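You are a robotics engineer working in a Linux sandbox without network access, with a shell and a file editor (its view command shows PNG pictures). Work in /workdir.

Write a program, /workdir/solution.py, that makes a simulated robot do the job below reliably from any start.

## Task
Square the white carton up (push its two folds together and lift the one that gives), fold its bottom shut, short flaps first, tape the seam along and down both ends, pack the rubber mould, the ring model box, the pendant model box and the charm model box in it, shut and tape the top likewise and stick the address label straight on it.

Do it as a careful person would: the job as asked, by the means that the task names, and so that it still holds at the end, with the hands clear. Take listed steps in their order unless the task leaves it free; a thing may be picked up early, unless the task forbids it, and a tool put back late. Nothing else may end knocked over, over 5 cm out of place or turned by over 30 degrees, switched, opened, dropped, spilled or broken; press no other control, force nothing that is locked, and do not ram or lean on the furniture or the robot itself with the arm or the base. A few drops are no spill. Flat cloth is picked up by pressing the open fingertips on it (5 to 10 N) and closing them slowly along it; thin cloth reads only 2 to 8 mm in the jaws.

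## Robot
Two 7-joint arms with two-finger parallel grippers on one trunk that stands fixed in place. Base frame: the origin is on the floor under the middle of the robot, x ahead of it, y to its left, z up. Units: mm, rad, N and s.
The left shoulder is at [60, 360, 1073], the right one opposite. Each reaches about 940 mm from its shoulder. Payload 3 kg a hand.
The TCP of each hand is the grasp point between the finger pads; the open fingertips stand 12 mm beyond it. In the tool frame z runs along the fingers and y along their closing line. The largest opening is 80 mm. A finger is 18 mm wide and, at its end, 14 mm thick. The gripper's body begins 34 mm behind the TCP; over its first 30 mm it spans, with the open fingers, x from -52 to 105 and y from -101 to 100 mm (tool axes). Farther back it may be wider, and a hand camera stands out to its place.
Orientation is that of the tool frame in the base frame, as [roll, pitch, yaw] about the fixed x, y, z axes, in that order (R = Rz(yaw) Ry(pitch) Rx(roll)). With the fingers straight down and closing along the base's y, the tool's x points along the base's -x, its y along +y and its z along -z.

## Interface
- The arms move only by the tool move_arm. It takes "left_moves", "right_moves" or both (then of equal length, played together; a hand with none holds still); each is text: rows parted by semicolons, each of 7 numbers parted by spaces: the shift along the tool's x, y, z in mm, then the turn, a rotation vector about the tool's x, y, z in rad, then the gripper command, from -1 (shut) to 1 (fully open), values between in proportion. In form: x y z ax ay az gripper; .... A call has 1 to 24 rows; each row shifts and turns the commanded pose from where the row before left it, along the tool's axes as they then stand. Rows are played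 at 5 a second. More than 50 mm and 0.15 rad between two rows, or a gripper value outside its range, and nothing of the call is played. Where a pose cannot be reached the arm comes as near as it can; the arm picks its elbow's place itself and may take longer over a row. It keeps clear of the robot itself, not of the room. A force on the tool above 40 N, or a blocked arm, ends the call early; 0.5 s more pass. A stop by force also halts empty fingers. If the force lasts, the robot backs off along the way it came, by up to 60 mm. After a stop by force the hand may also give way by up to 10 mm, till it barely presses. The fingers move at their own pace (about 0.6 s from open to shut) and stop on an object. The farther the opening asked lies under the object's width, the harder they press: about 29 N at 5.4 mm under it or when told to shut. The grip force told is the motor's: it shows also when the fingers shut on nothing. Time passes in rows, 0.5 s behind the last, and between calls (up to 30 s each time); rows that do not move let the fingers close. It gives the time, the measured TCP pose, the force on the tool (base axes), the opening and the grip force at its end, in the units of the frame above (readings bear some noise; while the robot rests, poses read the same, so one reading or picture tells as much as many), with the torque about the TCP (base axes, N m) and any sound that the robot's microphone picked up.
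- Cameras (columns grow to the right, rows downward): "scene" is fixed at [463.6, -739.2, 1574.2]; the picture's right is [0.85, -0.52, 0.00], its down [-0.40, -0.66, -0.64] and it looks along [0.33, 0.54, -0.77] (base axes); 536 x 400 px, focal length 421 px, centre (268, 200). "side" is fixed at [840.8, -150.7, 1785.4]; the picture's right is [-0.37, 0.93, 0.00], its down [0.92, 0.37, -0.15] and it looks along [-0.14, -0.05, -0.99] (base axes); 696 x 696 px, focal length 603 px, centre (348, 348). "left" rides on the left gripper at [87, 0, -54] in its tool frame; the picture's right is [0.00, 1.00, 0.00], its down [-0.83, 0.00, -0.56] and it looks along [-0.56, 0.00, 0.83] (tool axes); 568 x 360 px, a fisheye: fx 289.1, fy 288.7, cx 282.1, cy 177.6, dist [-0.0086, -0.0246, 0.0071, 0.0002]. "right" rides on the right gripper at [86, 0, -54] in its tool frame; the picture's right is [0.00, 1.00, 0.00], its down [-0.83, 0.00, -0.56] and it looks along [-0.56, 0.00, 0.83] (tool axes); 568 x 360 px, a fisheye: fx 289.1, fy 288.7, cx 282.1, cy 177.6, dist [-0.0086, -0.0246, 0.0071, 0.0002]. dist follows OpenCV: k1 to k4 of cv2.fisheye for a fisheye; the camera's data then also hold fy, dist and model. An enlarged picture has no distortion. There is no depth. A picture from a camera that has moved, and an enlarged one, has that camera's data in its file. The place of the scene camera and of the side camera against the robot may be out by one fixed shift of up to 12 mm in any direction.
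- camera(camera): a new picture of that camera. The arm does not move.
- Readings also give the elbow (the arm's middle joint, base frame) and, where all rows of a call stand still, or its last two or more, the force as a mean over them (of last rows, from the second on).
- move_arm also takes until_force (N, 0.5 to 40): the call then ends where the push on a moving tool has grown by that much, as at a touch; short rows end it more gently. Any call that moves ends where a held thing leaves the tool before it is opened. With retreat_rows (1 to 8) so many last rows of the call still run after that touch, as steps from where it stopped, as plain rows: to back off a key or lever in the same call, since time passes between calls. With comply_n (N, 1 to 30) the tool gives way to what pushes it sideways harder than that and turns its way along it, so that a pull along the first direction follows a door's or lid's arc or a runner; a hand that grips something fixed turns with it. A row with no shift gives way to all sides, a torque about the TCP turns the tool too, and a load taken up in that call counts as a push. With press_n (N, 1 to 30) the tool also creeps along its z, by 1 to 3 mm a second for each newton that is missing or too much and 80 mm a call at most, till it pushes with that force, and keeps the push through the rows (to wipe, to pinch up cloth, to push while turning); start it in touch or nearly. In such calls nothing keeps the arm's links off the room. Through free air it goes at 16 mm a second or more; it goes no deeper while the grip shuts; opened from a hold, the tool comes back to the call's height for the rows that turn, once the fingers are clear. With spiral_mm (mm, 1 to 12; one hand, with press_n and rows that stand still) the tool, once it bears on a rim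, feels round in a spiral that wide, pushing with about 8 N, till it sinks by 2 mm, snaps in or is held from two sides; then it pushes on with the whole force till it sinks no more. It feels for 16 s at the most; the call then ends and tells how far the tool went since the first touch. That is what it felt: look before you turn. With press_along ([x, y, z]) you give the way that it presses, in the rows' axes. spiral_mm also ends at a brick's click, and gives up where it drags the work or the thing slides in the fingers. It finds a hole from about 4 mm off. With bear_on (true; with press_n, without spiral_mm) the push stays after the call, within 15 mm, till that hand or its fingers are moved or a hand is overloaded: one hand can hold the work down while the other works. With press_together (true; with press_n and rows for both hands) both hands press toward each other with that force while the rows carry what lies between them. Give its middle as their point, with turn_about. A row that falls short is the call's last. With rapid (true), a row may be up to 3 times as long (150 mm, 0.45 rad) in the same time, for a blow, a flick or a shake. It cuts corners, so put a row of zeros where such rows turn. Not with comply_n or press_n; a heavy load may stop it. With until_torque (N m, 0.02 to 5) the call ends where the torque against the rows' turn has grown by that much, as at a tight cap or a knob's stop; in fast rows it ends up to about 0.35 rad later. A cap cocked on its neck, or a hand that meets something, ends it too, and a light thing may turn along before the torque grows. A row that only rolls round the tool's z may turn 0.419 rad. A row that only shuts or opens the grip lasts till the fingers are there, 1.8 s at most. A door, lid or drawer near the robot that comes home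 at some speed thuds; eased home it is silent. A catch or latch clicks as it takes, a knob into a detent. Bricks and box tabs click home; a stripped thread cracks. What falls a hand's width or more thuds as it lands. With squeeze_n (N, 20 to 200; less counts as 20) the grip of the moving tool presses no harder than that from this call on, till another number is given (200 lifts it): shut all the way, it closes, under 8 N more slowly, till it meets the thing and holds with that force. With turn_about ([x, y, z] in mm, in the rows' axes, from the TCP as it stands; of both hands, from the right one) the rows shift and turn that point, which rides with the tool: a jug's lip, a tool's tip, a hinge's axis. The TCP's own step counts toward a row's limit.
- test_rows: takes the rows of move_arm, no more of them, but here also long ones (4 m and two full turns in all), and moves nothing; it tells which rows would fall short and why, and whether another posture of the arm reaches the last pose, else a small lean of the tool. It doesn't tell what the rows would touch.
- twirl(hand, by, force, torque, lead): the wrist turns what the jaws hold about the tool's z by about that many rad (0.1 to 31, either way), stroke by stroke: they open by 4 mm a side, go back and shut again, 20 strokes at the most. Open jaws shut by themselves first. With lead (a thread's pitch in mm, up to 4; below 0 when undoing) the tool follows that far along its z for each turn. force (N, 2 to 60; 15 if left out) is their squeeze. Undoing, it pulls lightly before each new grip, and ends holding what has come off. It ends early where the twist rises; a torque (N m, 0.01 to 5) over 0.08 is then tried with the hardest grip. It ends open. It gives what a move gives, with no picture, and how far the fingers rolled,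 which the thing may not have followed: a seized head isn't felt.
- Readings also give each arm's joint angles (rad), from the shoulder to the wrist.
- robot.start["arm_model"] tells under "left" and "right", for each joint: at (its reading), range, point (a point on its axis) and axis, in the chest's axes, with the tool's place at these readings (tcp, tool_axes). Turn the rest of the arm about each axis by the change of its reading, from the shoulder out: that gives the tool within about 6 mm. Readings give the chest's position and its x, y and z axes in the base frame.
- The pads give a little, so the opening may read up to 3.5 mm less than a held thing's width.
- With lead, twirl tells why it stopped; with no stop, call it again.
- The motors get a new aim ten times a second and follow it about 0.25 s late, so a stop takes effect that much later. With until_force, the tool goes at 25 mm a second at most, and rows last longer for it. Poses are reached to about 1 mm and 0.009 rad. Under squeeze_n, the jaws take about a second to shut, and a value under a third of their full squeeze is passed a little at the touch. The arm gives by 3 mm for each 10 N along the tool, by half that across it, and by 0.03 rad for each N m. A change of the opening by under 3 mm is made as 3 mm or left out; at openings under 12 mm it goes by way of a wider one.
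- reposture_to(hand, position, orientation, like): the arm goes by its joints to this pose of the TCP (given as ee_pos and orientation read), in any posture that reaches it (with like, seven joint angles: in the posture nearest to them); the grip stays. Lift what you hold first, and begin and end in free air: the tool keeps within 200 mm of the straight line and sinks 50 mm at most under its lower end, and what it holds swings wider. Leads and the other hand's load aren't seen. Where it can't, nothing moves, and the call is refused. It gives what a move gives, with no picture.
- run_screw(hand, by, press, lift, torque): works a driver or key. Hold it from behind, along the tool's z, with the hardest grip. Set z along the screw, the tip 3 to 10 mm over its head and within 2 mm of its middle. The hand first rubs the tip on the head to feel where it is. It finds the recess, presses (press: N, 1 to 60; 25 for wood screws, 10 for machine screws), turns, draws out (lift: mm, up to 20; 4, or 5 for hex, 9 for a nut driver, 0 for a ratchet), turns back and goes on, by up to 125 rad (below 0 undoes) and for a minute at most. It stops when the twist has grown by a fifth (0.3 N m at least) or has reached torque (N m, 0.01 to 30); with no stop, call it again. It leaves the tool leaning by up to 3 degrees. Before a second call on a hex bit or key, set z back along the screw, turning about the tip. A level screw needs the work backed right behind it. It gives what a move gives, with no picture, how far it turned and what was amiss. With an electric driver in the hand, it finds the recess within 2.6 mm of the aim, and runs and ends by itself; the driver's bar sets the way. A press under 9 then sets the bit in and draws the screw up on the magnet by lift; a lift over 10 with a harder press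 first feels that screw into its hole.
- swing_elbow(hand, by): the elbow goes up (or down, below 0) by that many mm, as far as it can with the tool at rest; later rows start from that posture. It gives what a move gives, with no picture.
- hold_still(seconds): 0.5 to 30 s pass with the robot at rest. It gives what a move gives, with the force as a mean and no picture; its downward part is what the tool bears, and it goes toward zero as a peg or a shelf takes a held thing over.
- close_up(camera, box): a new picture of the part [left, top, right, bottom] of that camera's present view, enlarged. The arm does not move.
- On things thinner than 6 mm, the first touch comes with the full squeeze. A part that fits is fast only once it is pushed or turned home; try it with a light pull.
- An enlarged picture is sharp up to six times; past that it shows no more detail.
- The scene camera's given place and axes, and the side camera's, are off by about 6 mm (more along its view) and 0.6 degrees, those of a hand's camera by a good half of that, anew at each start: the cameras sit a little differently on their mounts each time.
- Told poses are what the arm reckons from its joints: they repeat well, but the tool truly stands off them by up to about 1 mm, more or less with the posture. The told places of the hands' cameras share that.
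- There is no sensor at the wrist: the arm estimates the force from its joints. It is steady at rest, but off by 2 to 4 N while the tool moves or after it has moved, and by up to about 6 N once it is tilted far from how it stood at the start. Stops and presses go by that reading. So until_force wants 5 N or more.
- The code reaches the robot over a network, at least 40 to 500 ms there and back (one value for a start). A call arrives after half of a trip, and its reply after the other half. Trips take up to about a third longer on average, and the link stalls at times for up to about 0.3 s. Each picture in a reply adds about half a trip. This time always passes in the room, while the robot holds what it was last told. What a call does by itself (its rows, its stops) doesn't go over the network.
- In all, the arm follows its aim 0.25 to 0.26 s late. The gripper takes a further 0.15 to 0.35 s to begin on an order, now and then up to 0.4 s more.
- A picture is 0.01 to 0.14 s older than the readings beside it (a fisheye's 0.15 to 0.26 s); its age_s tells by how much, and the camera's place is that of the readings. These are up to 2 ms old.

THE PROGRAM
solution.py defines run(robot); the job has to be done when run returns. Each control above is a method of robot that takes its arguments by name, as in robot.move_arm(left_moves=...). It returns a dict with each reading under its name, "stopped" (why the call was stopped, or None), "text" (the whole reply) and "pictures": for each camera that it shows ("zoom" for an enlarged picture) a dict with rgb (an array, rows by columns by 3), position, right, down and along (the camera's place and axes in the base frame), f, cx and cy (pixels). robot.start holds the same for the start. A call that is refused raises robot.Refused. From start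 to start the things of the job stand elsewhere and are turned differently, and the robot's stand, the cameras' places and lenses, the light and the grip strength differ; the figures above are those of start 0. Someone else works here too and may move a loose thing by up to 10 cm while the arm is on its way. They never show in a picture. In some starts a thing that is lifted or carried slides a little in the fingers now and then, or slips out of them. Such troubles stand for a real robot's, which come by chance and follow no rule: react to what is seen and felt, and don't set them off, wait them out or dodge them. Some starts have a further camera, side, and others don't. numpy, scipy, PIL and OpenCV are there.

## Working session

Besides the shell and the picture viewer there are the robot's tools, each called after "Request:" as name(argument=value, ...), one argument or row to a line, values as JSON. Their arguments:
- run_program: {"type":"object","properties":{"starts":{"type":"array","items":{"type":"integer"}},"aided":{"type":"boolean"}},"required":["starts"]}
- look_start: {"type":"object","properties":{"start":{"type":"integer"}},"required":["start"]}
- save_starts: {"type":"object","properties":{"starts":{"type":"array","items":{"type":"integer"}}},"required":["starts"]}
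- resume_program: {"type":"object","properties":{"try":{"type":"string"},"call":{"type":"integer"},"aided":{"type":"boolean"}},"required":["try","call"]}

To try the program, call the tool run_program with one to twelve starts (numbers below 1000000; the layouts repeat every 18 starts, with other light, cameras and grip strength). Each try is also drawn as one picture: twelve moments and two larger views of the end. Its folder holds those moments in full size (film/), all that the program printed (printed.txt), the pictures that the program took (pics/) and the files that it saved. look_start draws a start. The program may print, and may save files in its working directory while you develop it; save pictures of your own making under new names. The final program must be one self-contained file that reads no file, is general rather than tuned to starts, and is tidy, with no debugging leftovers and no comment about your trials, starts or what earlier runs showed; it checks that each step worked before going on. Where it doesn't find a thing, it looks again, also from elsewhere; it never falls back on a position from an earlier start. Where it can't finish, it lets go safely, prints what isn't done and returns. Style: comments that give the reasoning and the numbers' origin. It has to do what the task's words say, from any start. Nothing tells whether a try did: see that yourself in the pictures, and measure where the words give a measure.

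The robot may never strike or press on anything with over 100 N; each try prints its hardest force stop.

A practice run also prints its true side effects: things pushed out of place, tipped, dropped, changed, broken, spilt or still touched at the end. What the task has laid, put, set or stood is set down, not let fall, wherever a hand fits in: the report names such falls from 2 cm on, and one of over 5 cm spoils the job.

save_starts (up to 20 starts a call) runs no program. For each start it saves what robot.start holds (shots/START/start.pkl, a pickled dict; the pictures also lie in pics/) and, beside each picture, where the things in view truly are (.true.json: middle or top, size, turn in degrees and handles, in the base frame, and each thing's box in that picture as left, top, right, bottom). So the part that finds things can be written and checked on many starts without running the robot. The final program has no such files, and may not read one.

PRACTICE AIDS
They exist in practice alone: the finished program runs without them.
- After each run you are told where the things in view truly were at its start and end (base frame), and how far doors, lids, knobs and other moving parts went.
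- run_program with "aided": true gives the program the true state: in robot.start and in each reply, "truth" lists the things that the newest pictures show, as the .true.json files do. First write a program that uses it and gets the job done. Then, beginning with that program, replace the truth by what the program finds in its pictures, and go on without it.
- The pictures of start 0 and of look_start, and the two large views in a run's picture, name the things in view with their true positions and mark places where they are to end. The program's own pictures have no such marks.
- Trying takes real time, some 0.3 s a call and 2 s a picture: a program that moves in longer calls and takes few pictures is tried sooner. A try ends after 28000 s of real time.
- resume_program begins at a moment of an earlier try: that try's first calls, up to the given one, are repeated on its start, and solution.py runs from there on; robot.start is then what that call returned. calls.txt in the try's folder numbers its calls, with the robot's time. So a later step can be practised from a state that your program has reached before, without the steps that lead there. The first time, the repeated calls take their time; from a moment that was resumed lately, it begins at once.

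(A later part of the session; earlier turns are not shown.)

```bash
cd /workdir && for r in 032 042 043; do echo == $r; awk '/^def run/{p=1} p' runs/${r}*/solution.py | cut -c1-260; done; awk '/^def (takegun|gunpose|crease|gp|tp)/{p=1;print;next} /^def |^class /{p=0} p' runs/043*/solution.py | cut -c1-220; grep -v "^  T" runs/042*/log.txt | cut -c1-130 | head -40;  grep -v "^  T" runs/043*/log.txt | cut -c1-130 | head -24
```

```text
== 032
def run(robot):
    b=B(robot); look(b,cam='side'); m,u,w,th=sframe(b); print(m,u,th)
    H=m+44.5*Z
    R=lean(-w,8,-1); P=H-42*w
    plan2(b,'right',[tip(P+110*Z,R),tip(P,R)]); b.grip('right',80)
    b.go('right',*tip(P-8*Z,R),step=10); b.st('hold',['right']); b.tr()
    H=m+48*Z
    def hand(d,a,r=62,off=8):
        R=lean(d,np.interp(a,[40,90],[70,35]),1)
        return H-75*d+r*(Z*cos(a)+d*sin(a))+off*(Z*sin(a)-d*cos(a))-R@[0,0,8],R
    d=-w
    plan2(b,'left',[hand(d,0,62,80),hand(d,40),hand(d,90)]); b.grip('left',70); b.go('left',*hand(d,-10))
    for a0,a1 in((0,20),(20,38)):
        b.mv(left=[hand(d,k,62-k/10) for k in np.linspace(a0,a1,5)],step=8); b.st(a1); b.tr()
    look(b,'two',H,cam='side')
    b.rel('right',120*Z,step=10); b.rel('right',-200*w+60*Z); b.tr('out')
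    for a0,a1 in((40,60),(60,80),(80,92)):
        b.mv(left=[hand(d,k,58-(k-40)/5) for k in np.linspace(a0,a1,5)],step=8); b.st(a1,['left']); b.tr()
    d=w
    plan2(b,'right',[hand(d,0,62,80),hand(d,40),hand(d,90)]); b.grip('right',70); look(b,'one',H,cam='side'); m,u,w,th=sframe(b); H=m+48*Z; d=w
    b.go('right',*hand(d,-10))
    for a0,a1 in((0,20),(20,40),(40,60),(60,80),(80,90)):
        b.mv(right=[hand(d,k,62-k/6) for k in np.linspace(a0,a1,5)],step=8); b.st(a1); b.tr()
    look(b,'long',H,cam='side')
    b.mv(right=[hand(w,k,62-k/6) for k in range(90,10,-10)]+[hand(w,10,150,100)],left=[hand(-w,k,62-k/6) for k in range(90,10,-10)]+[hand(-w,10,150,100)]); look(b,'rel',H,cam='side')
== 042
def run(robot):
    b=B(robot); t=rot(Z,169)@X; M=A(600,-166.5,914); n=np.cross(Z,t); gp=lambda s,z,el: gunpose(M+t*s+Z*z,t,el,0,1,184.5)
    b.rel('left',60*Z); R=lean(n,10,-1); P=M-45*n-45*t
    b.go('left',*tip(P+30*Z,R),70); b.go('left',*tip(P,R),until_force=6); b.rel('left',-4*Z); b.st('hold'); look(b,cam='side')
    b.go('right',*gp(140,-15,-72),step=15); print(b.q('right'))
    for s in(124,121,119,117,115,113):
        b.go('right',*gp(s,-15,-72),step=5); gunrep(b,s,M,t)
    for z in(-30,-45,-60,-75):
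        b.go('right',*gp(s,z,-72),step=5); gunrep(b,z,M,t)
    b.go('right',*gp(135,z,-72),step=5); print(b.last['time'])
    for i in range(8):
        b.wait(1); print(b.last['time'],b.last.get('heard'))
    b.rel('left',60*Z); b.rel('left',150*Y)
    b.go('left',*campose(M+200*t-250*n+120*Z,M+105*t-40*Z,np.cross(-95*t+250*n,Z)*-1)); b.zoom('left',M+105*t-40*Z,100,'near')
    for k in range(5):
        b.rel('right',20*Z+5*t); print(k,b.last['time'])
    b.zoom('left',M+105*t-40*Z,100,'near')
== 043
def run(robot):
    b=B(robot); t=rot(Z,169)@X; M=A(600,-166.5,914); n=np.cross(Z,t); gp=lambda s,z,el: gunpose(M+t*s+Z*z,t,el,0,1,184.5)
    b.go('right',*gp(116,-60,-72),step=5); gunrep(b,'a',M,t)
    def sup(el): return max(12.5,-11.5*cos(el+90)+25.5*sin(el+90))
    for el in(-60,-50,-45,-40,-35,-30,-25,-20):
        b.go('right',*gp(102+sup(el),-58,el),step=8,rest=2); gunrep(b,el,M,t)
    look(b,'cut',M+100*t,130)
    for k in range(6):
        b.rel('right',10*t,step=5); gunrep(b,k,M,t)
    look(b,'cut',M+100*t,130)
def gunpose(roller,t,el,a,flip,back=190,up=0):
    gx=-Z*np.cos(np.radians(el))+t*np.sin(np.radians(el)); gz=np.cross(Z,t); gy=np.cross(gz,gx)
    tz=gx*np.sin(np.radians(a))-gz*np.cos(np.radians(a))
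    return roller-back*gx+33.5*gy+up*gz,frame(tz,y=gy*flip)
sin=lambda a: np.sin(np.radians(a)); cos=lambda a: np.cos(np.radians(a))
   OFF left [-0.9  0.7 -5.4] 0.006
   STOP stopped in row 1 (left hand): the force on the tool changed by as much as was asked; the c
hold t=358.0 l p[653.3, -131.0, 927.9] F[0.5, 1.3, 7.8] o70.0 | r p[384.0, -80.8, 1001.4] F[-1.4, -2.0, -4.4] o22.0
[-1.627  1.326  1.651  3.03   1.787  0.234 -1.354]
124 ro [124.6   0.1 -16.5] el -72 F [ 1.8  0.7 -5. ] Mn -0.47 o 22.0 L [1. 3. 9.] gun [-42.  18.  -1.] [51.  1. -1.] ([583.0, -242
121 ro [121.5   0.4 -16.1] el -72 F [ 1.7  0.4 -5.1] Mn -0.47 o 22.0 L [1. 4. 9.] gun [-43.  18.  -1.] [51.  1. -1.] ([583.0, -242
119 ro [120.6   0.3 -16.8] el -72 F [ 4.4  1.1 -4.8] Mn -0.71 o 22.0 L [2. 2. 9.] gun [-43.  17.  -1.] [51.  1. -1.] ([584.0, -242
   ! heard : rip
117 ro [119.1   0.8 -16.9] el -71 F [ 5.6  0.7 -4.7] Mn -0.83 o 22.0 L [4. 2. 9.] gun [-43.  18.  -0.] [51.  0. -1.] ([586.0, -242
115 ro [117.4  -0.2 -17.3] el -71 F [ 7.   1.5 -4.8] Mn -1.02 o 22.0 L [4. 1. 8.] gun [-43.  18.  -1.] [50.  0. -1.] ([589.0, -242
113 ro [116.6  -0.1 -18.1] el -71 F [ 7.9  1.5 -4.3] Mn -1.00 o 22.0 L [5. 1. 8.] gun [-43.  17.  -0.] [51.  0. -0.] ([590.0, -243
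   ! heard : rip
-30 ro [116.1  -0.5 -32.4] el -71 F [ 6.1  1.9 -4.1] Mn -0.81 o 22.0 L [5. 2. 8.] gun [-43.  17.  -1.] [51.  1. -1.] ([590.0, -243
   ! heard : rip
-45 ro [116.1  -0.7 -47.7] el -71 F [ 5.3  2.2 -3.2] Mn -0.82 o 22.0 L [5. 2. 8.] gun [-43.  17.  -1.] [51.  1. -0.] ([591.0, -243
-60 ro [115.8  -0.3 -62.6] el -71 F [ 5.9  1.8 -3. ] Mn -0.88 o 22.0 L [4. 2. 8.] gun [-42.  18.  -0.] [51.  1. -1.] ([591.0, -243
-75 ro [115.8  -0.5 -77.2] el -71 F [ 5.2  1.4 -4.5] Mn -0.93 o 22.0 L [4. 2. 8.] gun [-43.  17.  -0.] [51.  1. -1.] ([591.0, -243
373.1
374.7 None
376.4 None
378.0 None
379.6 None
381.3 None
382.9 None
384.5 None
386.2 None
0 394.8
1 395.7
2 396.5
3 397.4
   ! right hand out of reach, approached as far as the arm can : row 1 (row 1: the arm would meet the robot's body; short by 13.0 
4 398.2
a ro [115.8   0.7 -59.6] el -72 F [ 4.2  1.7 -4.8] Mn -0.78 o 22.0 L [4. 2. 8.] gun [-42.  18.  -0.] [51.  1. -0.] ([591.0, -243.0
-60 ro [115.7   0.  -58. ] el -60 F [ 6.1  1.6 -5.4] Mn -0.88 o 22.0 L [4. 2. 8.] gun [-43.  17.  -1.] [51.  1. -1.] ([591.0, -243
-50 ro [115.1   0.3 -58.2] el -50 F [ 4.1  0.1 -6.2] Mn -0.88 o 22.0 L [4. 2. 8.] gun [-43.  18.  -1.] [51.  1. -1.] ([591.0, -243
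-45 ro [115.1   0.2 -57.9] el -45 F [ 4.5  1.4 -5.6] Mn -0.84 o 22.0 L [4. 2. 8.] gun [-43.  17.  -1.] [51.  1. -1.] ([591.0, -243
   ! heard : snap
-40 ro [116.3  -0.4 -57.8] el -40 F [ 6.1  1.6 -5.4] Mn -0.99 o 22.0 L [5. 3. 8.] gun [-42.  17.  -1.] [51.  2. -1.] ([591.0, -243
-35 ro [118.4  -1.1 -57.4] el -35 F [ 4.8  1.  -5. ] Mn -1.01 o 22.0 L [5. 2. 8.] gun [-43.  17.  -1.] [51.  1. -1.] ([591.0, -243
-30 ro [121.7  -2.1 -55.7] el -30 F [ 7.7  1.3 -0.3] Mn -1.07 o 22.0 L [6. 2. 8.] gun [-42.  17.  -0.] [51.  1. -1.] ([592.0, -243
-25 ro [122.   -1.7 -55.1] el -25 F [ 5.9  1.7 -0.2] Mn -0.89 o 22.0 L [6. 2. 6.] gun [-42.  17.  -0.] [51.  1. -1.] ([599.0, -243
-20 ro [127.2  -2.  -53.5] el -19 F [10.2  2.3  5.1] Mn -1.13 o 22.0 L [6. 3. 6.] gun [-43.  17.  -1.] [51.  1. -1.] ([599.0, -243
0 ro [129.1   0.8 -56.3] el -21 F [-0.3  1.3 -5. ] Mn -0.45 o 22.0 L [4. 3. 7.] gun [-43.  17.  -1.] [51.  1. -1.] ([599.0, -244.0
1 ro [139.2   0.4 -56.5] el -21 F [-0.2  2.5 -5. ] Mn -0.38 o 22.0 L [4. 3. 7.] gun [-43.  18.  -1.] [51.  1. -1.] ([599.0, -244.0
2 ro [149.2   0.3 -56.5] el -21 F [-0.1  2.5 -5.1] Mn -0.38 o 22.0 L [4. 3. 6.] gun [-42.  16.  -1.] [51.  1. -1.] ([599.0, -244.0
3 ro [159.5   0.7 -56.5] el -21 F [-0.7  2.  -4.8] Mn -0.33 o 22.0 L [4. 3. 7.] gun [-42.  16.  -0.] [51.  1. -1.] ([599.0, -244.0
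4 ro [168.9   0.2 -57.2] el -21 F [ 0.4  1.3 -4.7] Mn -0.40 o 22.0 L [4. 3. 6.] gun [-42.  17.  -1.] [52.  1. -1.] ([599.0, -244.0
5 ro [178.8   0.9 -57. ] el -21 F [-0.5  1.8 -4.9] Mn -0.32 o 22.0 L [4. 3. 7.] gun [-42.  17.  -1.] [52.  1. -1.] ([599.0, -244.0
```

```bash
cd /workdir && for r in 031 035 040 041; do echo == $r; awk '/^def run/{p=1} p' runs/${r}*/solution.py | cut -c1-230; done; grep -v "^  T" runs/040*/log.txt runs/041*/log.txt -h | sed 's/ gun .*//' | cut -c1-110 | head -56
```

```text
== 031
def run(robot):
    b=B(robot); look(b); m,u,w,th=sframe(b); print(m,u,th)
    p=m-78*w+108*Z; R=frame(-Z,x=-u); m2=A(545,-140,864)
    path=[(m+(m2-m)*k+rot(Z,70*k)@(p-m)+3*Z*(0<k<1),rot(Z,70*k)@R) for k in np.linspace(0,1,8)]
    plan2(b,'right',[(p+60*Z,R)]+path); b.grip('right',40); b.go('right',p,R,40); b.grip('right',0); b.st('pinch',['right']); b.tr()
    b.rel('left',150*Y); b.mv(right=path,step=15); b.tr('turned'); b.grip('right',40); b.rel('right',80*Z); look(b); m,u,w,th=sframe(b); print(m,u,th)
    H=m+44.5*Z
    R=lean(w,20,-1); P=H+5*w
    plan2(b,'right',[tip(P+110*Z,R),tip(P,R)]); b.grip('right',80); look(b,'pre',H,cam='side')
    b.go('right',*tip(P+8*Z,R),step=10); b.st('hold',['right']); b.tr()
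    H=m+48*Z; d=-w; R=lean(d,75,1)
    def hand(a,r=50,off=10): return tip(H-75*d-45*u+r*(Z*cos(a)+d*sin(a))+off*(Z*sin(a)-d*cos(a)),R)
    plan2(b,'left',[hand(0,50,80),hand(40)]); b.grip('left',0); b.go('left',*hand(-10))
    for a0,a1 in((0,15),(15,30),(30,40)):
        b.mv(left=[hand(k) for k in range(a0,a1+1,5)],step=8); b.st(a1); b.tr()
    look(b,'two',H,cam='side')
    b.rel('right',-10*w+120*Z,step=10); b.rel('right',-250*w+100*Z); b.tr('out'); look(b,'out',H)
    for a0,a1 in((40,60),(60,80)):
        b.mv(left=[(lambda p:(p[0],lean(d,75-(k-40),1)))(hand(k,50+(k-40)*0.2)) for k in range(a0,a1+1,5)],step=8); b.st(a1,['left']); b.tr()
    look(b,'long',H)
== 035
def run(robot):
    b=B(robot)
    G=A(680,-521,769); Rg=rot(Z,-9); gx,gy,gz=Rg.T
    R=frame(-gz,y=gy); p=G+Rg@[141.5-182,-19.5,0]
    t=rot(Z,160)@X; M=A(540.5,-138.5,914); gp=lambda s,z,el: gunpose(M+t*s+Z*z,t,el,0,1,182)
    plan2(b,'right',[(p+120*Z,R),(p,R)]); b.go('right',p,R,60); b.grip('right',0); b.st('grip',['right']); b.rel('right',150*Z,step=20); b.go('right',A(560,-480,1150),step=25)
    path=[gp(*k) for k in((-150,110,30),(-150,50,40),(-119,-50,40),(-119,12,25),(105,12,-20),(119,-40,-50),(119,-75,-50))]
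    plan2(b,'right',path); b.go('right',*gp(-140,-55,40),step=20); b.wait(1); look(b,'pre',M-100*t,cam='side'); gunrep(b,'free',M,t)
    for s in(-124,-121,-119,-117,-115,-113):
        b.go('right',*gp(s,-55,40),step=5,rest=2); gunrep(b,s,M,t)
    for z in(-40,-25,-10,0):
        b.go('right',*gp(-113,z,40),step=5); gunrep(b,z,M,t)
    look(b,'wall',M-100*t,130)
    for a in(30,60,90):
        b.go('right',*gp(-107-8*cos(a),8*sin(a),40-a/6),step=5); gunrep(b,a,M,t)
    for s in(-90,-70,-50,-30):
        b.go('right',*gp(s,8,25),step=5); gunrep(b,s,M,t)
    look(b,'top',M-100*t,130); look(b,'top',M-100*t,130,'side')
== 040
def run(robot):
    b=B(robot); t=rot(Z,169)@X; M=A(600,-166,914); n=np.cross(Z,t)
    b.rel('right',200*Z+100*X); b.rel('right',-250*Y+100*X+50*Z); b.rel('left',80*Z); b.rel('left',150*Y)
    b.go('left',*campose(M+230*t-200*n+120*Z,M+105*t-40*Z,np.cross(-125*t+200*n,Z)*-1)); b.zoom('left',M+105*t-40*Z,100,'near')
    b.go('left',*campose(M-200*t-200*n+170*Z,M-105*t-40*Z,np.cross(95*t+200*n,Z)*-1)); b.zoom('left',M-105*t-40*Z,100,'far')
== 041
def run(robot):
    b=B(robot); look(b,cam='side')
    t=rot(Z,160)@X; M=A(539,-137.5,914); gp=lambda s,z,el: gunpose(M+t*s+Z*z,t,el,0,1,184.5); n=np.cross(Z,t)
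    b.cmd['right']=gp(-50,9,20)
    for s,z,el in ((-50,8,38),(-10,8,38),(-10,8,32),(30,8,32),(30,8,26),(65,8,26),(65,9,0),(95,9,0)):
        b.go('right',*gp(s,z,el),step=5); gunrep(b,s,M,t)
    b.go('right',*gp(s,9,-30),step=8); look(b,'top',M,130,'side')
    for z in(20,40,60,80,100,120,150,200):
        b.go('right',*gp(s,z,-30),step=8); gunrep(b,z,M,t)
        if z in(60,200): look(b,'top',M+50*t,130,'side')
   OFF left [-1.6  0.3 -4.9] 0.002
   ! left hand out of reach, approached as far as the arm can : row 8 (row 8: the arm is stretched; short by 1
-50 ro [-48.5  -0.1  10.7] el 39 F [ 0.7 -0.2 -1.3] Mn -0.80 o 21.8 L [1. 0. 2.]
   ! heard : rip
-10 ro [-7.8  0.3 11. ] el 39 F [ 0.5  0.8 -1.4] Mn -0.73 o 21.8 L [1. 0. 2.]
-10 ro [-7.4 -0.5 10.9] el 33 F [ 0.1  0.9 -0.1] Mn -0.83 o 21.8 L [1. 1. 1.]
   ! heard : rip
30 ro [31.2  0.4 10.8] el 33 F [-1.2  2.1 -1.8] Mn -0.63 o 21.8 L [1. 0. 1.]
30 ro [32.  -0.6 10.7] el 27 F [0.4 1.3 0.5] Mn -0.83 o 21.8 L [1. 1. 0.]
   ! heard : rip
65 ro [66.1 -0.4 10.4] el 27 F [-0.5  1.7  1.1] Mn -0.90 o 21.8 L [0. 1. 1.]
   ! heard : rip, rip
65 ro [65.4 -0.2  9.8] el 0 F [ 0.6  0.9 -2.3] Mn -0.44 o 22.2 L [1. 2. 1.]
   ! heard : rip
95 ro [93.9 -0.3  9.7] el 0 F [-1.5  0.6 -1.3] Mn -0.40 o 22.0 L [2. 2. 2.]
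20 ro [93.6  0.9 20.2] el -30 F [ 0.6  1.1 -5.2] Mn -0.57 o 22.0 L [2. 2. 2.]
40 ro [93.6  0.3 40.3] el -30 F [ 0.9  0.8 -5.4] Mn -0.43 o 22.0 L [2. 2. 2.]
60 ro [93.8  0.7 60.1] el -30 F [ 1.3  1.9 -5.8] Mn -0.41 o 22.0 L [2. 2. 2.]
80 ro [94.   0.1 80.5] el -30 F [ 0.4  1.8 -5.8] Mn -0.41 o 22.0 L [2. 2. 2.]
   ! heard : snap
100 ro [ 94.5   0.8 100.7] el -30 F [ 0.9  2.1 -5.4] Mn -0.41 o 22.0 L [2. 2. 2.]
120 ro [ 94.5   0.4 120.5] el -30 F [-0.1  1.8 -6.1] Mn -0.44 o 22.0 L [2. 1. 1.]
150 ro [ 95.1  -0.2 149.8] el -30 F [-0.3  0.8 -4.1] Mn -0.45 o 22.0 L [2. 1. 1.]
200 ro [ 94.8  -0.6 200.6] el -30 F [-0.5  0.7 -5.2] Mn -0.46 o 22.0 L [2. 1. 0.]
```

```bash
cd /workdir && ls && wc -l src/*.py dev/*.py dev/*.sh && cat src/a_geom.py src/b_arm.py
```

```text
__pycache__
bak
dev
pics
runs
shots
solution.py
src
start0
tmp
   166 src/a_geom.py
   289 src/b_arm.py
   262 src/c_sight.py
   181 src/d_paths.py
   229 src/e_eyes.py
   119 src/f_sites.py
   195 src/g_job.py
     1 dev/armdata.py
    56 dev/base0.py
   113 dev/base1.py
   253 dev/base2.py
   124 dev/dbg.py
     8 dev/e0.py
     1 dev/e1.py
    16 dev/kin.py
    13 dev/mont.py
    76 dev/off.py
     5 dev/last.sh
    11 dev/mk.sh
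  2118 total
import cv2
import numpy as np
from scipy.ndimage import gaussian_filter1d
from scipy.optimize import least_squares
from scipy.spatial.transform import Rotation
from scipy.special import expit, softmax

X, Y, Z = np.eye(3)
HANDS = ("left", "right")


class Trouble(Exception):
    """A step did not do what it should."""


# ---------------------------------------------------------------- geometry
# Lengths are in mm and angles in degrees; only joint angles are in rad.

def vec(*values):
    return np.array(values, float)


def sin(angle):
    return np.sin(np.radians(angle))


def cos(angle):
    return np.cos(np.radians(angle))


def norm(v):
    return np.linalg.norm(v, axis=-1)


def unit(v):
    return v / (norm(v)[..., None] + 1e-12)


def heading(v):
    return np.degrees(np.arctan2(v[1], v[0]))


def wrap(angle, period=360):
    return (angle + period / 2) % period - period / 2


def turn(axis, angle):
    return Rotation.from_rotvec(unit(axis) * np.radians(angle)).as_matrix()


def rotvec(R):
    return Rotation.from_matrix(R).as_rotvec()


def axes(z, y):
    """Tool axes with the fingers along z and their closing line along y."""
    return np.column_stack([np.cross(y, z), y, z])


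def lean(toward, tilt):
    """Fingers down, then tilted toward a level direction, closing across it.

    The hand camera trails; a negative tilt with the opposite direction puts it ahead.
    """
    return axes(toward * sin(tilt) - Z * cos(tilt), np.cross(Z, toward))


class Pose:
    """A frame. pose @ other composes it with a frame, or maps points out of it."""

    def __init__(self, p, R=np.eye(3)):
        self.p, self.R = np.asarray(p, float), R

    def __matmul__(self, other):
        if isinstance(other, Pose):
            return Pose(self @ other.p, self.R @ other.R)
        if isinstance(other, list):
            return [self @ each for each in other]
        return other @ self.R.T + self.p

    def __add__(self, shift):
        return Pose(self.p + shift, self.R)

    def back(self, distance):
        """The same pose drawn back along its own z."""
        return self + -distance * self.R[:, 2]

    def inverse(self):
        return Pose(-self.p @ self.R, self.R.T)

    def gap(self, other):
        """Distance (mm) and turn (rad) to another pose."""
        return vec(norm(other.p - self.p), norm(rotvec(self.R.T @ other.R)))

    def toward(self, other, share):
        part = Rotation.from_rotvec(share * rotvec(self.R.T @ other.R)).as_matrix()
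        return Pose(self.p + share * (other.p - self.p), self.R @ part)

    @property
    def yaw(self):
        return heading(self.R[:, 0])


def spot(x, y, z, yaw=0.0):
    """The frame of a thing that stands upright."""
    return Pose(vec(x, y, z), turn(Z, yaw))


def stacked(poses):
    return np.array([pose.p for pose in poses]), np.array([pose.R for pose in poses])


def subdivide(paths, step, angle):
    """Cuts paths of equal length into equally many steps of at most so many mm and rad."""
    fine = [path[:1] for path in paths]
    for i in range(1, len(paths[0])):
        count = int(max(max(path[i - 1].gap(path[i]) / (step, angle)) for path in paths)) + 1
        for path, out in zip(paths, fine):
            out += [path[i - 1].toward(path[i], (k + 1) / count) for k in range(count)]
    return fine


CORNERS = np.array([(x, y, z) for x in (0, 1) for y in (0, 1) for z in (0, 1)])
EDGES = np.array([(a, a | bit) for a in range(8) for bit in (1, 2, 4) if not a & bit])


def boxes(*spans):
    """A shape: the eight corners each of boxes given as x from, to, y from, to, z from, to."""
    return np.array([np.where(CORNERS, span[1::2], span[::2]) for span in spans], float)


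def brick(length, width, height):
    return boxes((-length / 2, length / 2, -width / 2, width / 2, 0, height))


def filled(shape):
    """A shape as balls (centre and radius) of no size, at most 35 mm apart."""
    points = []
    for corners in shape:
        sides = corners[[4, 2, 1]] - corners[0]
        shares = np.meshgrid(*[np.linspace(0, 1, int(side / 35) + 2) for side in norm(sides)])
        points.append(corners[0] + np.reshape(shares, (3, -1)).T @ sides)
    return np.insert(np.vstack(points), 3, 0, axis=1)


def clearance(balls, shape):
    """Least gap between balls (..., n, 4) and the boxes of a shape."""
    least = np.full(balls.shape[:-2], 1e3)
    for corners in shape:
        sides = corners[[4, 2, 1]] - corners[0]
        beyond = np.abs((balls[..., :3] - corners.mean(0)) @ unit(sides).T) - norm(sides) / 2
        away = norm(np.maximum(beyond, 0)) + np.minimum(beyond.max(-1), 0)
        least = np.minimum(least, (away - balls[..., 3]).min(-1, initial=1e3))
    return least


def distances(points, shape):
    return clearance(np.insert(points, 3, 0, axis=-1)[..., None, :], shape)


def carried(p, R, balls):
    """Balls given in a frame, for each of several places (p, R) of that frame."""
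    centres = balls[:, :3] @ np.swapaxes(R, -1, -2) + p[..., None, :]
    return np.concatenate([centres, np.broadcast_to(balls[:, 3:], centres.shape[:-1] + (1,))], -1)


# ---------------------------------------------------------------- the arms

# The gripper as balls in its tool frame, from its stated outline: palm, the palm's corners,
# the block on its back, camera, guiding grip, wrist, and the fingers half open.
HAND_BALLS = np.array(
    [(0, y, -68, 32) for y in (-70, -35, 0, 35, 70)]
    + [(0, y, z, 19) for y in (-86, 86) for z in (-51, -88)]
    + [(-36, 0, -58, 24), (90, 0, -60, 22), (-42, 42, -135, 25)]
    + [(0, 0, z, 48) for z in (-125, -165, -205, -250)]
    + [(0, y, z, 10) for y in (-35, 35) for z in (2, -20)], float)
OPEN_HAND = np.vstack([HAND_BALLS[:-4], [(0, y * k, z, 10) for y, z in ((46, 4), (54, -20)) for k in (-1, 1)]])


class Arm:
    """Kinematics of one arm, for many postures at once.

    The robot follows rows with the least joint motion, so a path is only as good as the
    posture it starts in. This model plays paths through in advance to choose that posture.
    """

    def __init__(self, start, hand):
        model = start["arm_model"][hand]
        chest = Pose(start["chest position"], np.array(start["chest axes"]).T)
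        self.zero = np.array(model["at"])
        self.low, self.high = np.array(model["range"]).T
        self.points = chest @ np.array(model["point"])
        self.axes = unit(np.array(model["axis"]) @ chest.R.T)
        self.cross = np.array([np.cross(np.eye(3), axis) for axis in self.axes])
        tool_axes = Rotation.from_matrix(np.array(model["tool_axes"]).T).as_matrix()
        self.tool = chest @ Pose(model["tcp"], tool_axes)
        self.shoulder = self.points[1]
        self.side = np.sign(self.shoulder[1])

    def forward(self, q):
        """Tool place and axes, joint points and joint axes for postures q (n, 7)."""
        R, shift = np.tile(np.eye(3), (len(q), 1, 1)), np.zeros((len(q), 3))
        points, joint_axes = np.empty((2, len(q), 7, 3))
        for i, cross in enumerate(self.cross):
            points[:, i], joint_axes[:, i] = R @ self.points[i] + shift, R @ self.axes[i]
            a = (q[:, i] - self.zero[i])[:, None, None]
            R = R @ (np.eye(3) + np.sin(a) * cross + (1 - np.cos(a)) * (cross @ cross))
            shift = points[:, i] - R @ self.points[i]
        return R @ self.tool.p + shift, R @ self.tool.R, points, joint_axes

    def follow(self, q, p, R, steps, stops=True):
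        """Moves postures to tool poses by damped least squares; gives them with their ease.

        Ease is the least room, in rad or the like, before anything limits the arm.
        With stops, a joint halts 0.1 rad short of its end and the others take over.
        """
        free = np.ones(q.shape, bool)
        for _ in range(steps):
            at, turned, points, joint_axes = self.forward(q)
            # Metres and rad, with a rad of the tool counted as 0.3 m.
            error = np.hstack([(p - at) / 1000, 0.3 * rotvec(R @ turned.transpose(0, 2, 1))])
            J = np.dstack([np.cross(joint_axes, at[:, None] - points) / 1000, 0.3 * joint_axes])
            J *= free[:, :, None]
            square = J.transpose(0, 2, 1) @ J + 1e-5 * np.eye(6)
            change = (J @ np.linalg.solve(square, error[:, :, None]))[:, :, 0]
            q = q + change * 0.4 / np.maximum(np.abs(change).max(1, keepdims=True), 0.4)
            if stops:
                free &= (q > self.low + 0.1) & (q < self.high - 0.1)
                q = np.clip(q, self.low + 0.1, self.high - 0.1)
        elbow = points[:, 3] - self.shoulder
        room = np.column_stack([
            np.minimum(q - self.low, self.high - q),
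            q[:, 3] - 0.6,                                        # the elbow is straight at 0.47
            8 * np.sqrt(np.linalg.eigvalsh(square)[:, 0]) - 0.1,  # singular postures
            (elbow[:, 2] + 170) / 300,                            # elbow near the table
            (elbow[:, 1] * self.side + 240) / 300,                # elbow near the other arm
            np.where(norm(error) > 0.003, -1, 1)])
        return q, room.min(1)

    def balls(self, q, load=None):
        """Hand, load, forearm and upper arm (60 mm in radius) as balls, for postures q."""
        p, R, points, _ = self.forward(q)
        held = HAND_BALLS if load is None else np.vstack([HAND_BALLS, load])
        links = np.hstack([np.linspace(points[:, 5], points[:, 3], 6, axis=1),
                           np.linspace(points[:, 2], points[:, 1], 4, axis=1)])
        return np.hstack([carried(p, R, held), np.dstack([links, np.full(links.shape[:2], 60)])])

    def play(self, q, p, R, blocks, load):
        """Plays paths (one for each posture) through; gives the least ease along each.

        A gap of 50 mm between forearm and room counts as much as a rad at a joint.
        """
        ease = np.full(len(q), 1.0)
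        for i in range(p.shape[1]):
            q, now = self.follow(q, p[:, i], R[:, i], 4)
            gap = clearance(self.balls(q, load)[:, -10:-4], blocks)
            ease = np.minimum(ease, np.minimum(now, gap / 50))
        return ease

    def postures(self, paths, blocks, tries, like=None, load=None):
        """For each of several equally long paths, the best starting posture and its ease."""
        seeds = np.random.default_rng(0).uniform(
            [-1.5, -0.8, -1.5, 1, -2.5, 0, -3.4], [1.5, 1.4, 1.5, 2.8, 2.5, 3, 1.9], (tries, 7))
        if like is not None:
            seeds[0] = like
        p = np.repeat([[pose.p for pose in path] for path in paths], tries, axis=0)
        R = np.repeat([[pose.R for pose in path] for path in paths], tries, axis=0)
        q = self.follow(np.tile(seeds, (len(paths), 1)), p[:, 0], R[:, 0], 18, False)[0]
        middle = (self.low + self.high) / 2
        q, ease = self.follow(middle + wrap(q - middle, 2 * np.pi), p[:, 0], R[:, 0], 4)
        fit = ease > 0
        if fit.any():
            ease[fit] = self.play(q[fit], p[fit], R[fit], blocks, load)
        # Past 0.45 more ease buys nothing, so the shorter way there decides.
        score = ease if like is None else np.minimum(ease, 0.45) - 0.02 * norm(q - like)
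        best = score.reshape(-1, tries).argmax(1) + tries * np.arange(len(paths))
        return q[best], ease[best]


class Rig:
    """The two arms, commanded by poses in the base frame."""

    def __init__(self, robot):
        self.robot = robot
        self.arms = {hand: Arm(robot.start, hand) for hand in HANDS}
        self.reading = robot.start
        # Rows count from the commanded pose, which under load is not the measured one.
        self.aim = {hand: self.pose(hand) for hand in HANDS}
        self.jaws = {hand: self.opening(hand) for hand in HANDS}
        self.load = {hand: None for hand in HANDS}
        self.room = {}
        self.sounds = []

    def pose(self, hand):
        R = Rotation.from_euler("xyz", self.reading[hand + "_orientation"]).as_matrix()
        return Pose(self.reading[hand + "_ee_pos"], R)

    def force(self, hand):
        return vec(*self.reading[hand + "_force"])

    def opening(self, hand):
        return self.reading[hand + "_opening"]

    def joints(self, hand):
        return vec(*self.reading[hand + "_joint angles"])

    def obstacles(self, *ignored):
        return [box for name, shape in self.room.items() if name not in ignored for box in shape]

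    def note(self, reading):
        self.reading = reading
        if reading.get("heard"):
            self.sounds.append(str(reading["heard"]))

    def row(self, hand, pose):
        change = self.aim[hand].inverse() @ pose
        self.aim[hand] = pose
        numbers = [*change.p, *rotvec(change.R), np.clip(self.jaws[hand] / 40 - 1, -1, 1)]
        return " ".join("%.4f" % number for number in numbers)

    def move(self, paths, step=40, angle=0.14, rest=0, **options):
        """Plays each hand's list of poses, together, at so many mm and rad a row.

        Tells whether a touch that was asked for (until_force) ended it.
        """
        fine = subdivide([[self.aim[hand]] + path for hand, path in paths.items()], step, angle)
        fine = [path[1:] + path[-1:] * rest for path in fine]
        for first in range(0, len(fine[0]), 24):
            rows = {hand + "_moves": ";".join(self.row(hand, pose) for pose in path[first:first + 24])
                    for hand, path in zip(paths, fine)}
            self.note(self.robot.move_arm(**rows, **options))
            stop = self.reading["stopped"]
            short = [hand for hand in paths if hand + " hand out of" in self.reading["text"]]
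            # A stop leaves both hands at their measured poses.
            for hand in (HANDS if stop else short):
                self.aim[hand] = self.pose(hand)
            if stop and "until_force" in options:
                return True
            if stop or short:
                raise Trouble(stop or "the %s arm did not reach its pose" % short[0])
        return False

    def go(self, hand, path, **options):
        return self.move({hand: path if isinstance(path, list) else [path]}, **options)

    def shift(self, hand, by, **options):
        return self.go(hand, self.aim[hand] + by, **options)

    def touch(self, hand, by, force=6):
        """Moves by at most so much, until the hand meets something; gives where it did."""
        if not self.shift(hand, by, step=3, until_force=force):
            raise Trouble("the %s hand did not feel what it went for" % hand)
        return self.pose(hand)

    def bear(self, hand, force, along=-Z, most=20):
        """Presses on, by so many mm at most, till the push has grown by about that force.

        The arm gives 0.35 mm or more for each newton, so these steps don't overshoot.
        """
        start, idle = self.aim[hand].p, self.force(hand)
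        while norm(self.aim[hand].p - start) < most:
            missing = force + (self.force(hand) - idle) @ along
            if missing < 0.2 * force:
                return
            self.shift(hand, 0.35 * missing * along, step=2.5)
        raise Trouble("the %s hand found nothing to bear on" % hand)

    def grip(self, hand, opening, **options):
        if opening != self.jaws[hand]:
            self.jaws[hand] = opening
            self.shift(hand, 0, **options)

    def other_arm(self, hand):
        other = HANDS[hand == "left"]
        return self.arms[other].balls(self.joints(other)[None], self.load[other])

    def gaps(self, hand, q):
        """For postures q, the least gap to the room, the other arm and the own upper arm."""
        mine, theirs = self.arms[hand].balls(q, self.load[hand]), self.other_arm(hand)

        def between(a, b):
            a, b = a[:, :, None], b[:, None]
            return (norm(a[..., :3] - b[..., :3]) - a[..., 3] - b[..., 3]).min((1, 2))

        return np.min([clearance(mine, self.obstacles()), between(mine, theirs) - 20,
                       between(mine[:, :-10], mine[:, -4:]) - 20], axis=0)

    def routes(self, hand, goal):
        """Joint paths to a posture, straight or by way of one other, best first."""
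        arm, here = self.arms[hand], self.joints(hand)
        wanted = min(50, self.gaps(hand, np.array([here, goal])).min() - 5)
        spread = np.linspace(0, 0.9, 120)[:, None] * np.random.default_rng(0).normal(size=(120, 7))
        found = []
        for via in np.clip((here + goal) / 2 + spread, arm.low + 0.1, arm.high - 0.1):
            q = np.vstack([np.linspace(here, via, 16), np.linspace(via, goal, 16)])
            gap = self.gaps(hand, q).min()
            if gap >= wanted and via[3] > 0.7:
                yield [here, via, goal] if found else [here, goal]
            found.append((gap, via))
        gap, via = max(found, key=lambda each: each[0])
        if gap > min(15, wanted):
            yield [here, via, goal]

    def travel(self, hand, *paths):
        """Goes through free air to the start of a path, in the posture that suits the path.

        Of several paths, the earlier the better, it takes one that comes easy; gives that path.
        """
        here = self.joints(hand)
        q, ease = self.arms[hand].postures(subdivide(paths, 50, 0.2), self.obstacles(),
                                           max(24, 96 // len(paths)), here, self.load[hand])
        ease = np.minimum(ease, self.gaps(hand, q) / 100)
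        if ease.max() <= 0:
            raise Trouble("the %s arm cannot reach its work" % hand)
        score = np.minimum(ease, 0.3) - 0.02 * norm(q - here) - np.linspace(0, 0.2, len(paths))
        best = np.where(ease > 0, score, -np.inf).argmax()
        self.assume(hand, q[best])
        self.go(hand, paths[best][0])
        return paths[best]

    def assume(self, hand, goal):
        for _ in range(4):
            for route in self.routes(hand, goal):
                # The robot plans long joint moves by itself, in wide swings; hops of at most
                # 0.8 rad go straight, so they stay on the route that was checked.
                hops = [q for a, b in zip(route, route[1:])
                        for q in np.linspace(a, b, int(np.abs(b - a).max() / 0.8) + 2)[1:]]
                done = 0
                while done < len(hops) and self.hop(hand, hops[done]):
                    done += 1
                if done == len(hops):
                    return
                if done:
                    break
        raise Trouble("the %s arm found no free way" % hand)

    def hop(self, hand, q):
        p, R = self.arms[hand].forward(q[None])[:2]
        try:
            self.note(self.robot.reposture_to(
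                hand=hand, position=p[0].tolist(), like=q.tolist(),
                orientation=Rotation.from_matrix(R[0]).as_euler("xyz").tolist()))
        except self.robot.Refused:
            return False
        self.aim[hand] = self.pose(hand)
        if self.reading["stopped"]:
            raise Trouble(self.reading["stopped"])
        return True

    def park(self, hand):
        """Takes a hand up and aside, out of the other's way and view."""
        side = self.arms[hand].side
        self.travel(hand, [Pose(vec(420, side * 500 - 120, 1180), lean(X, 0))])
```

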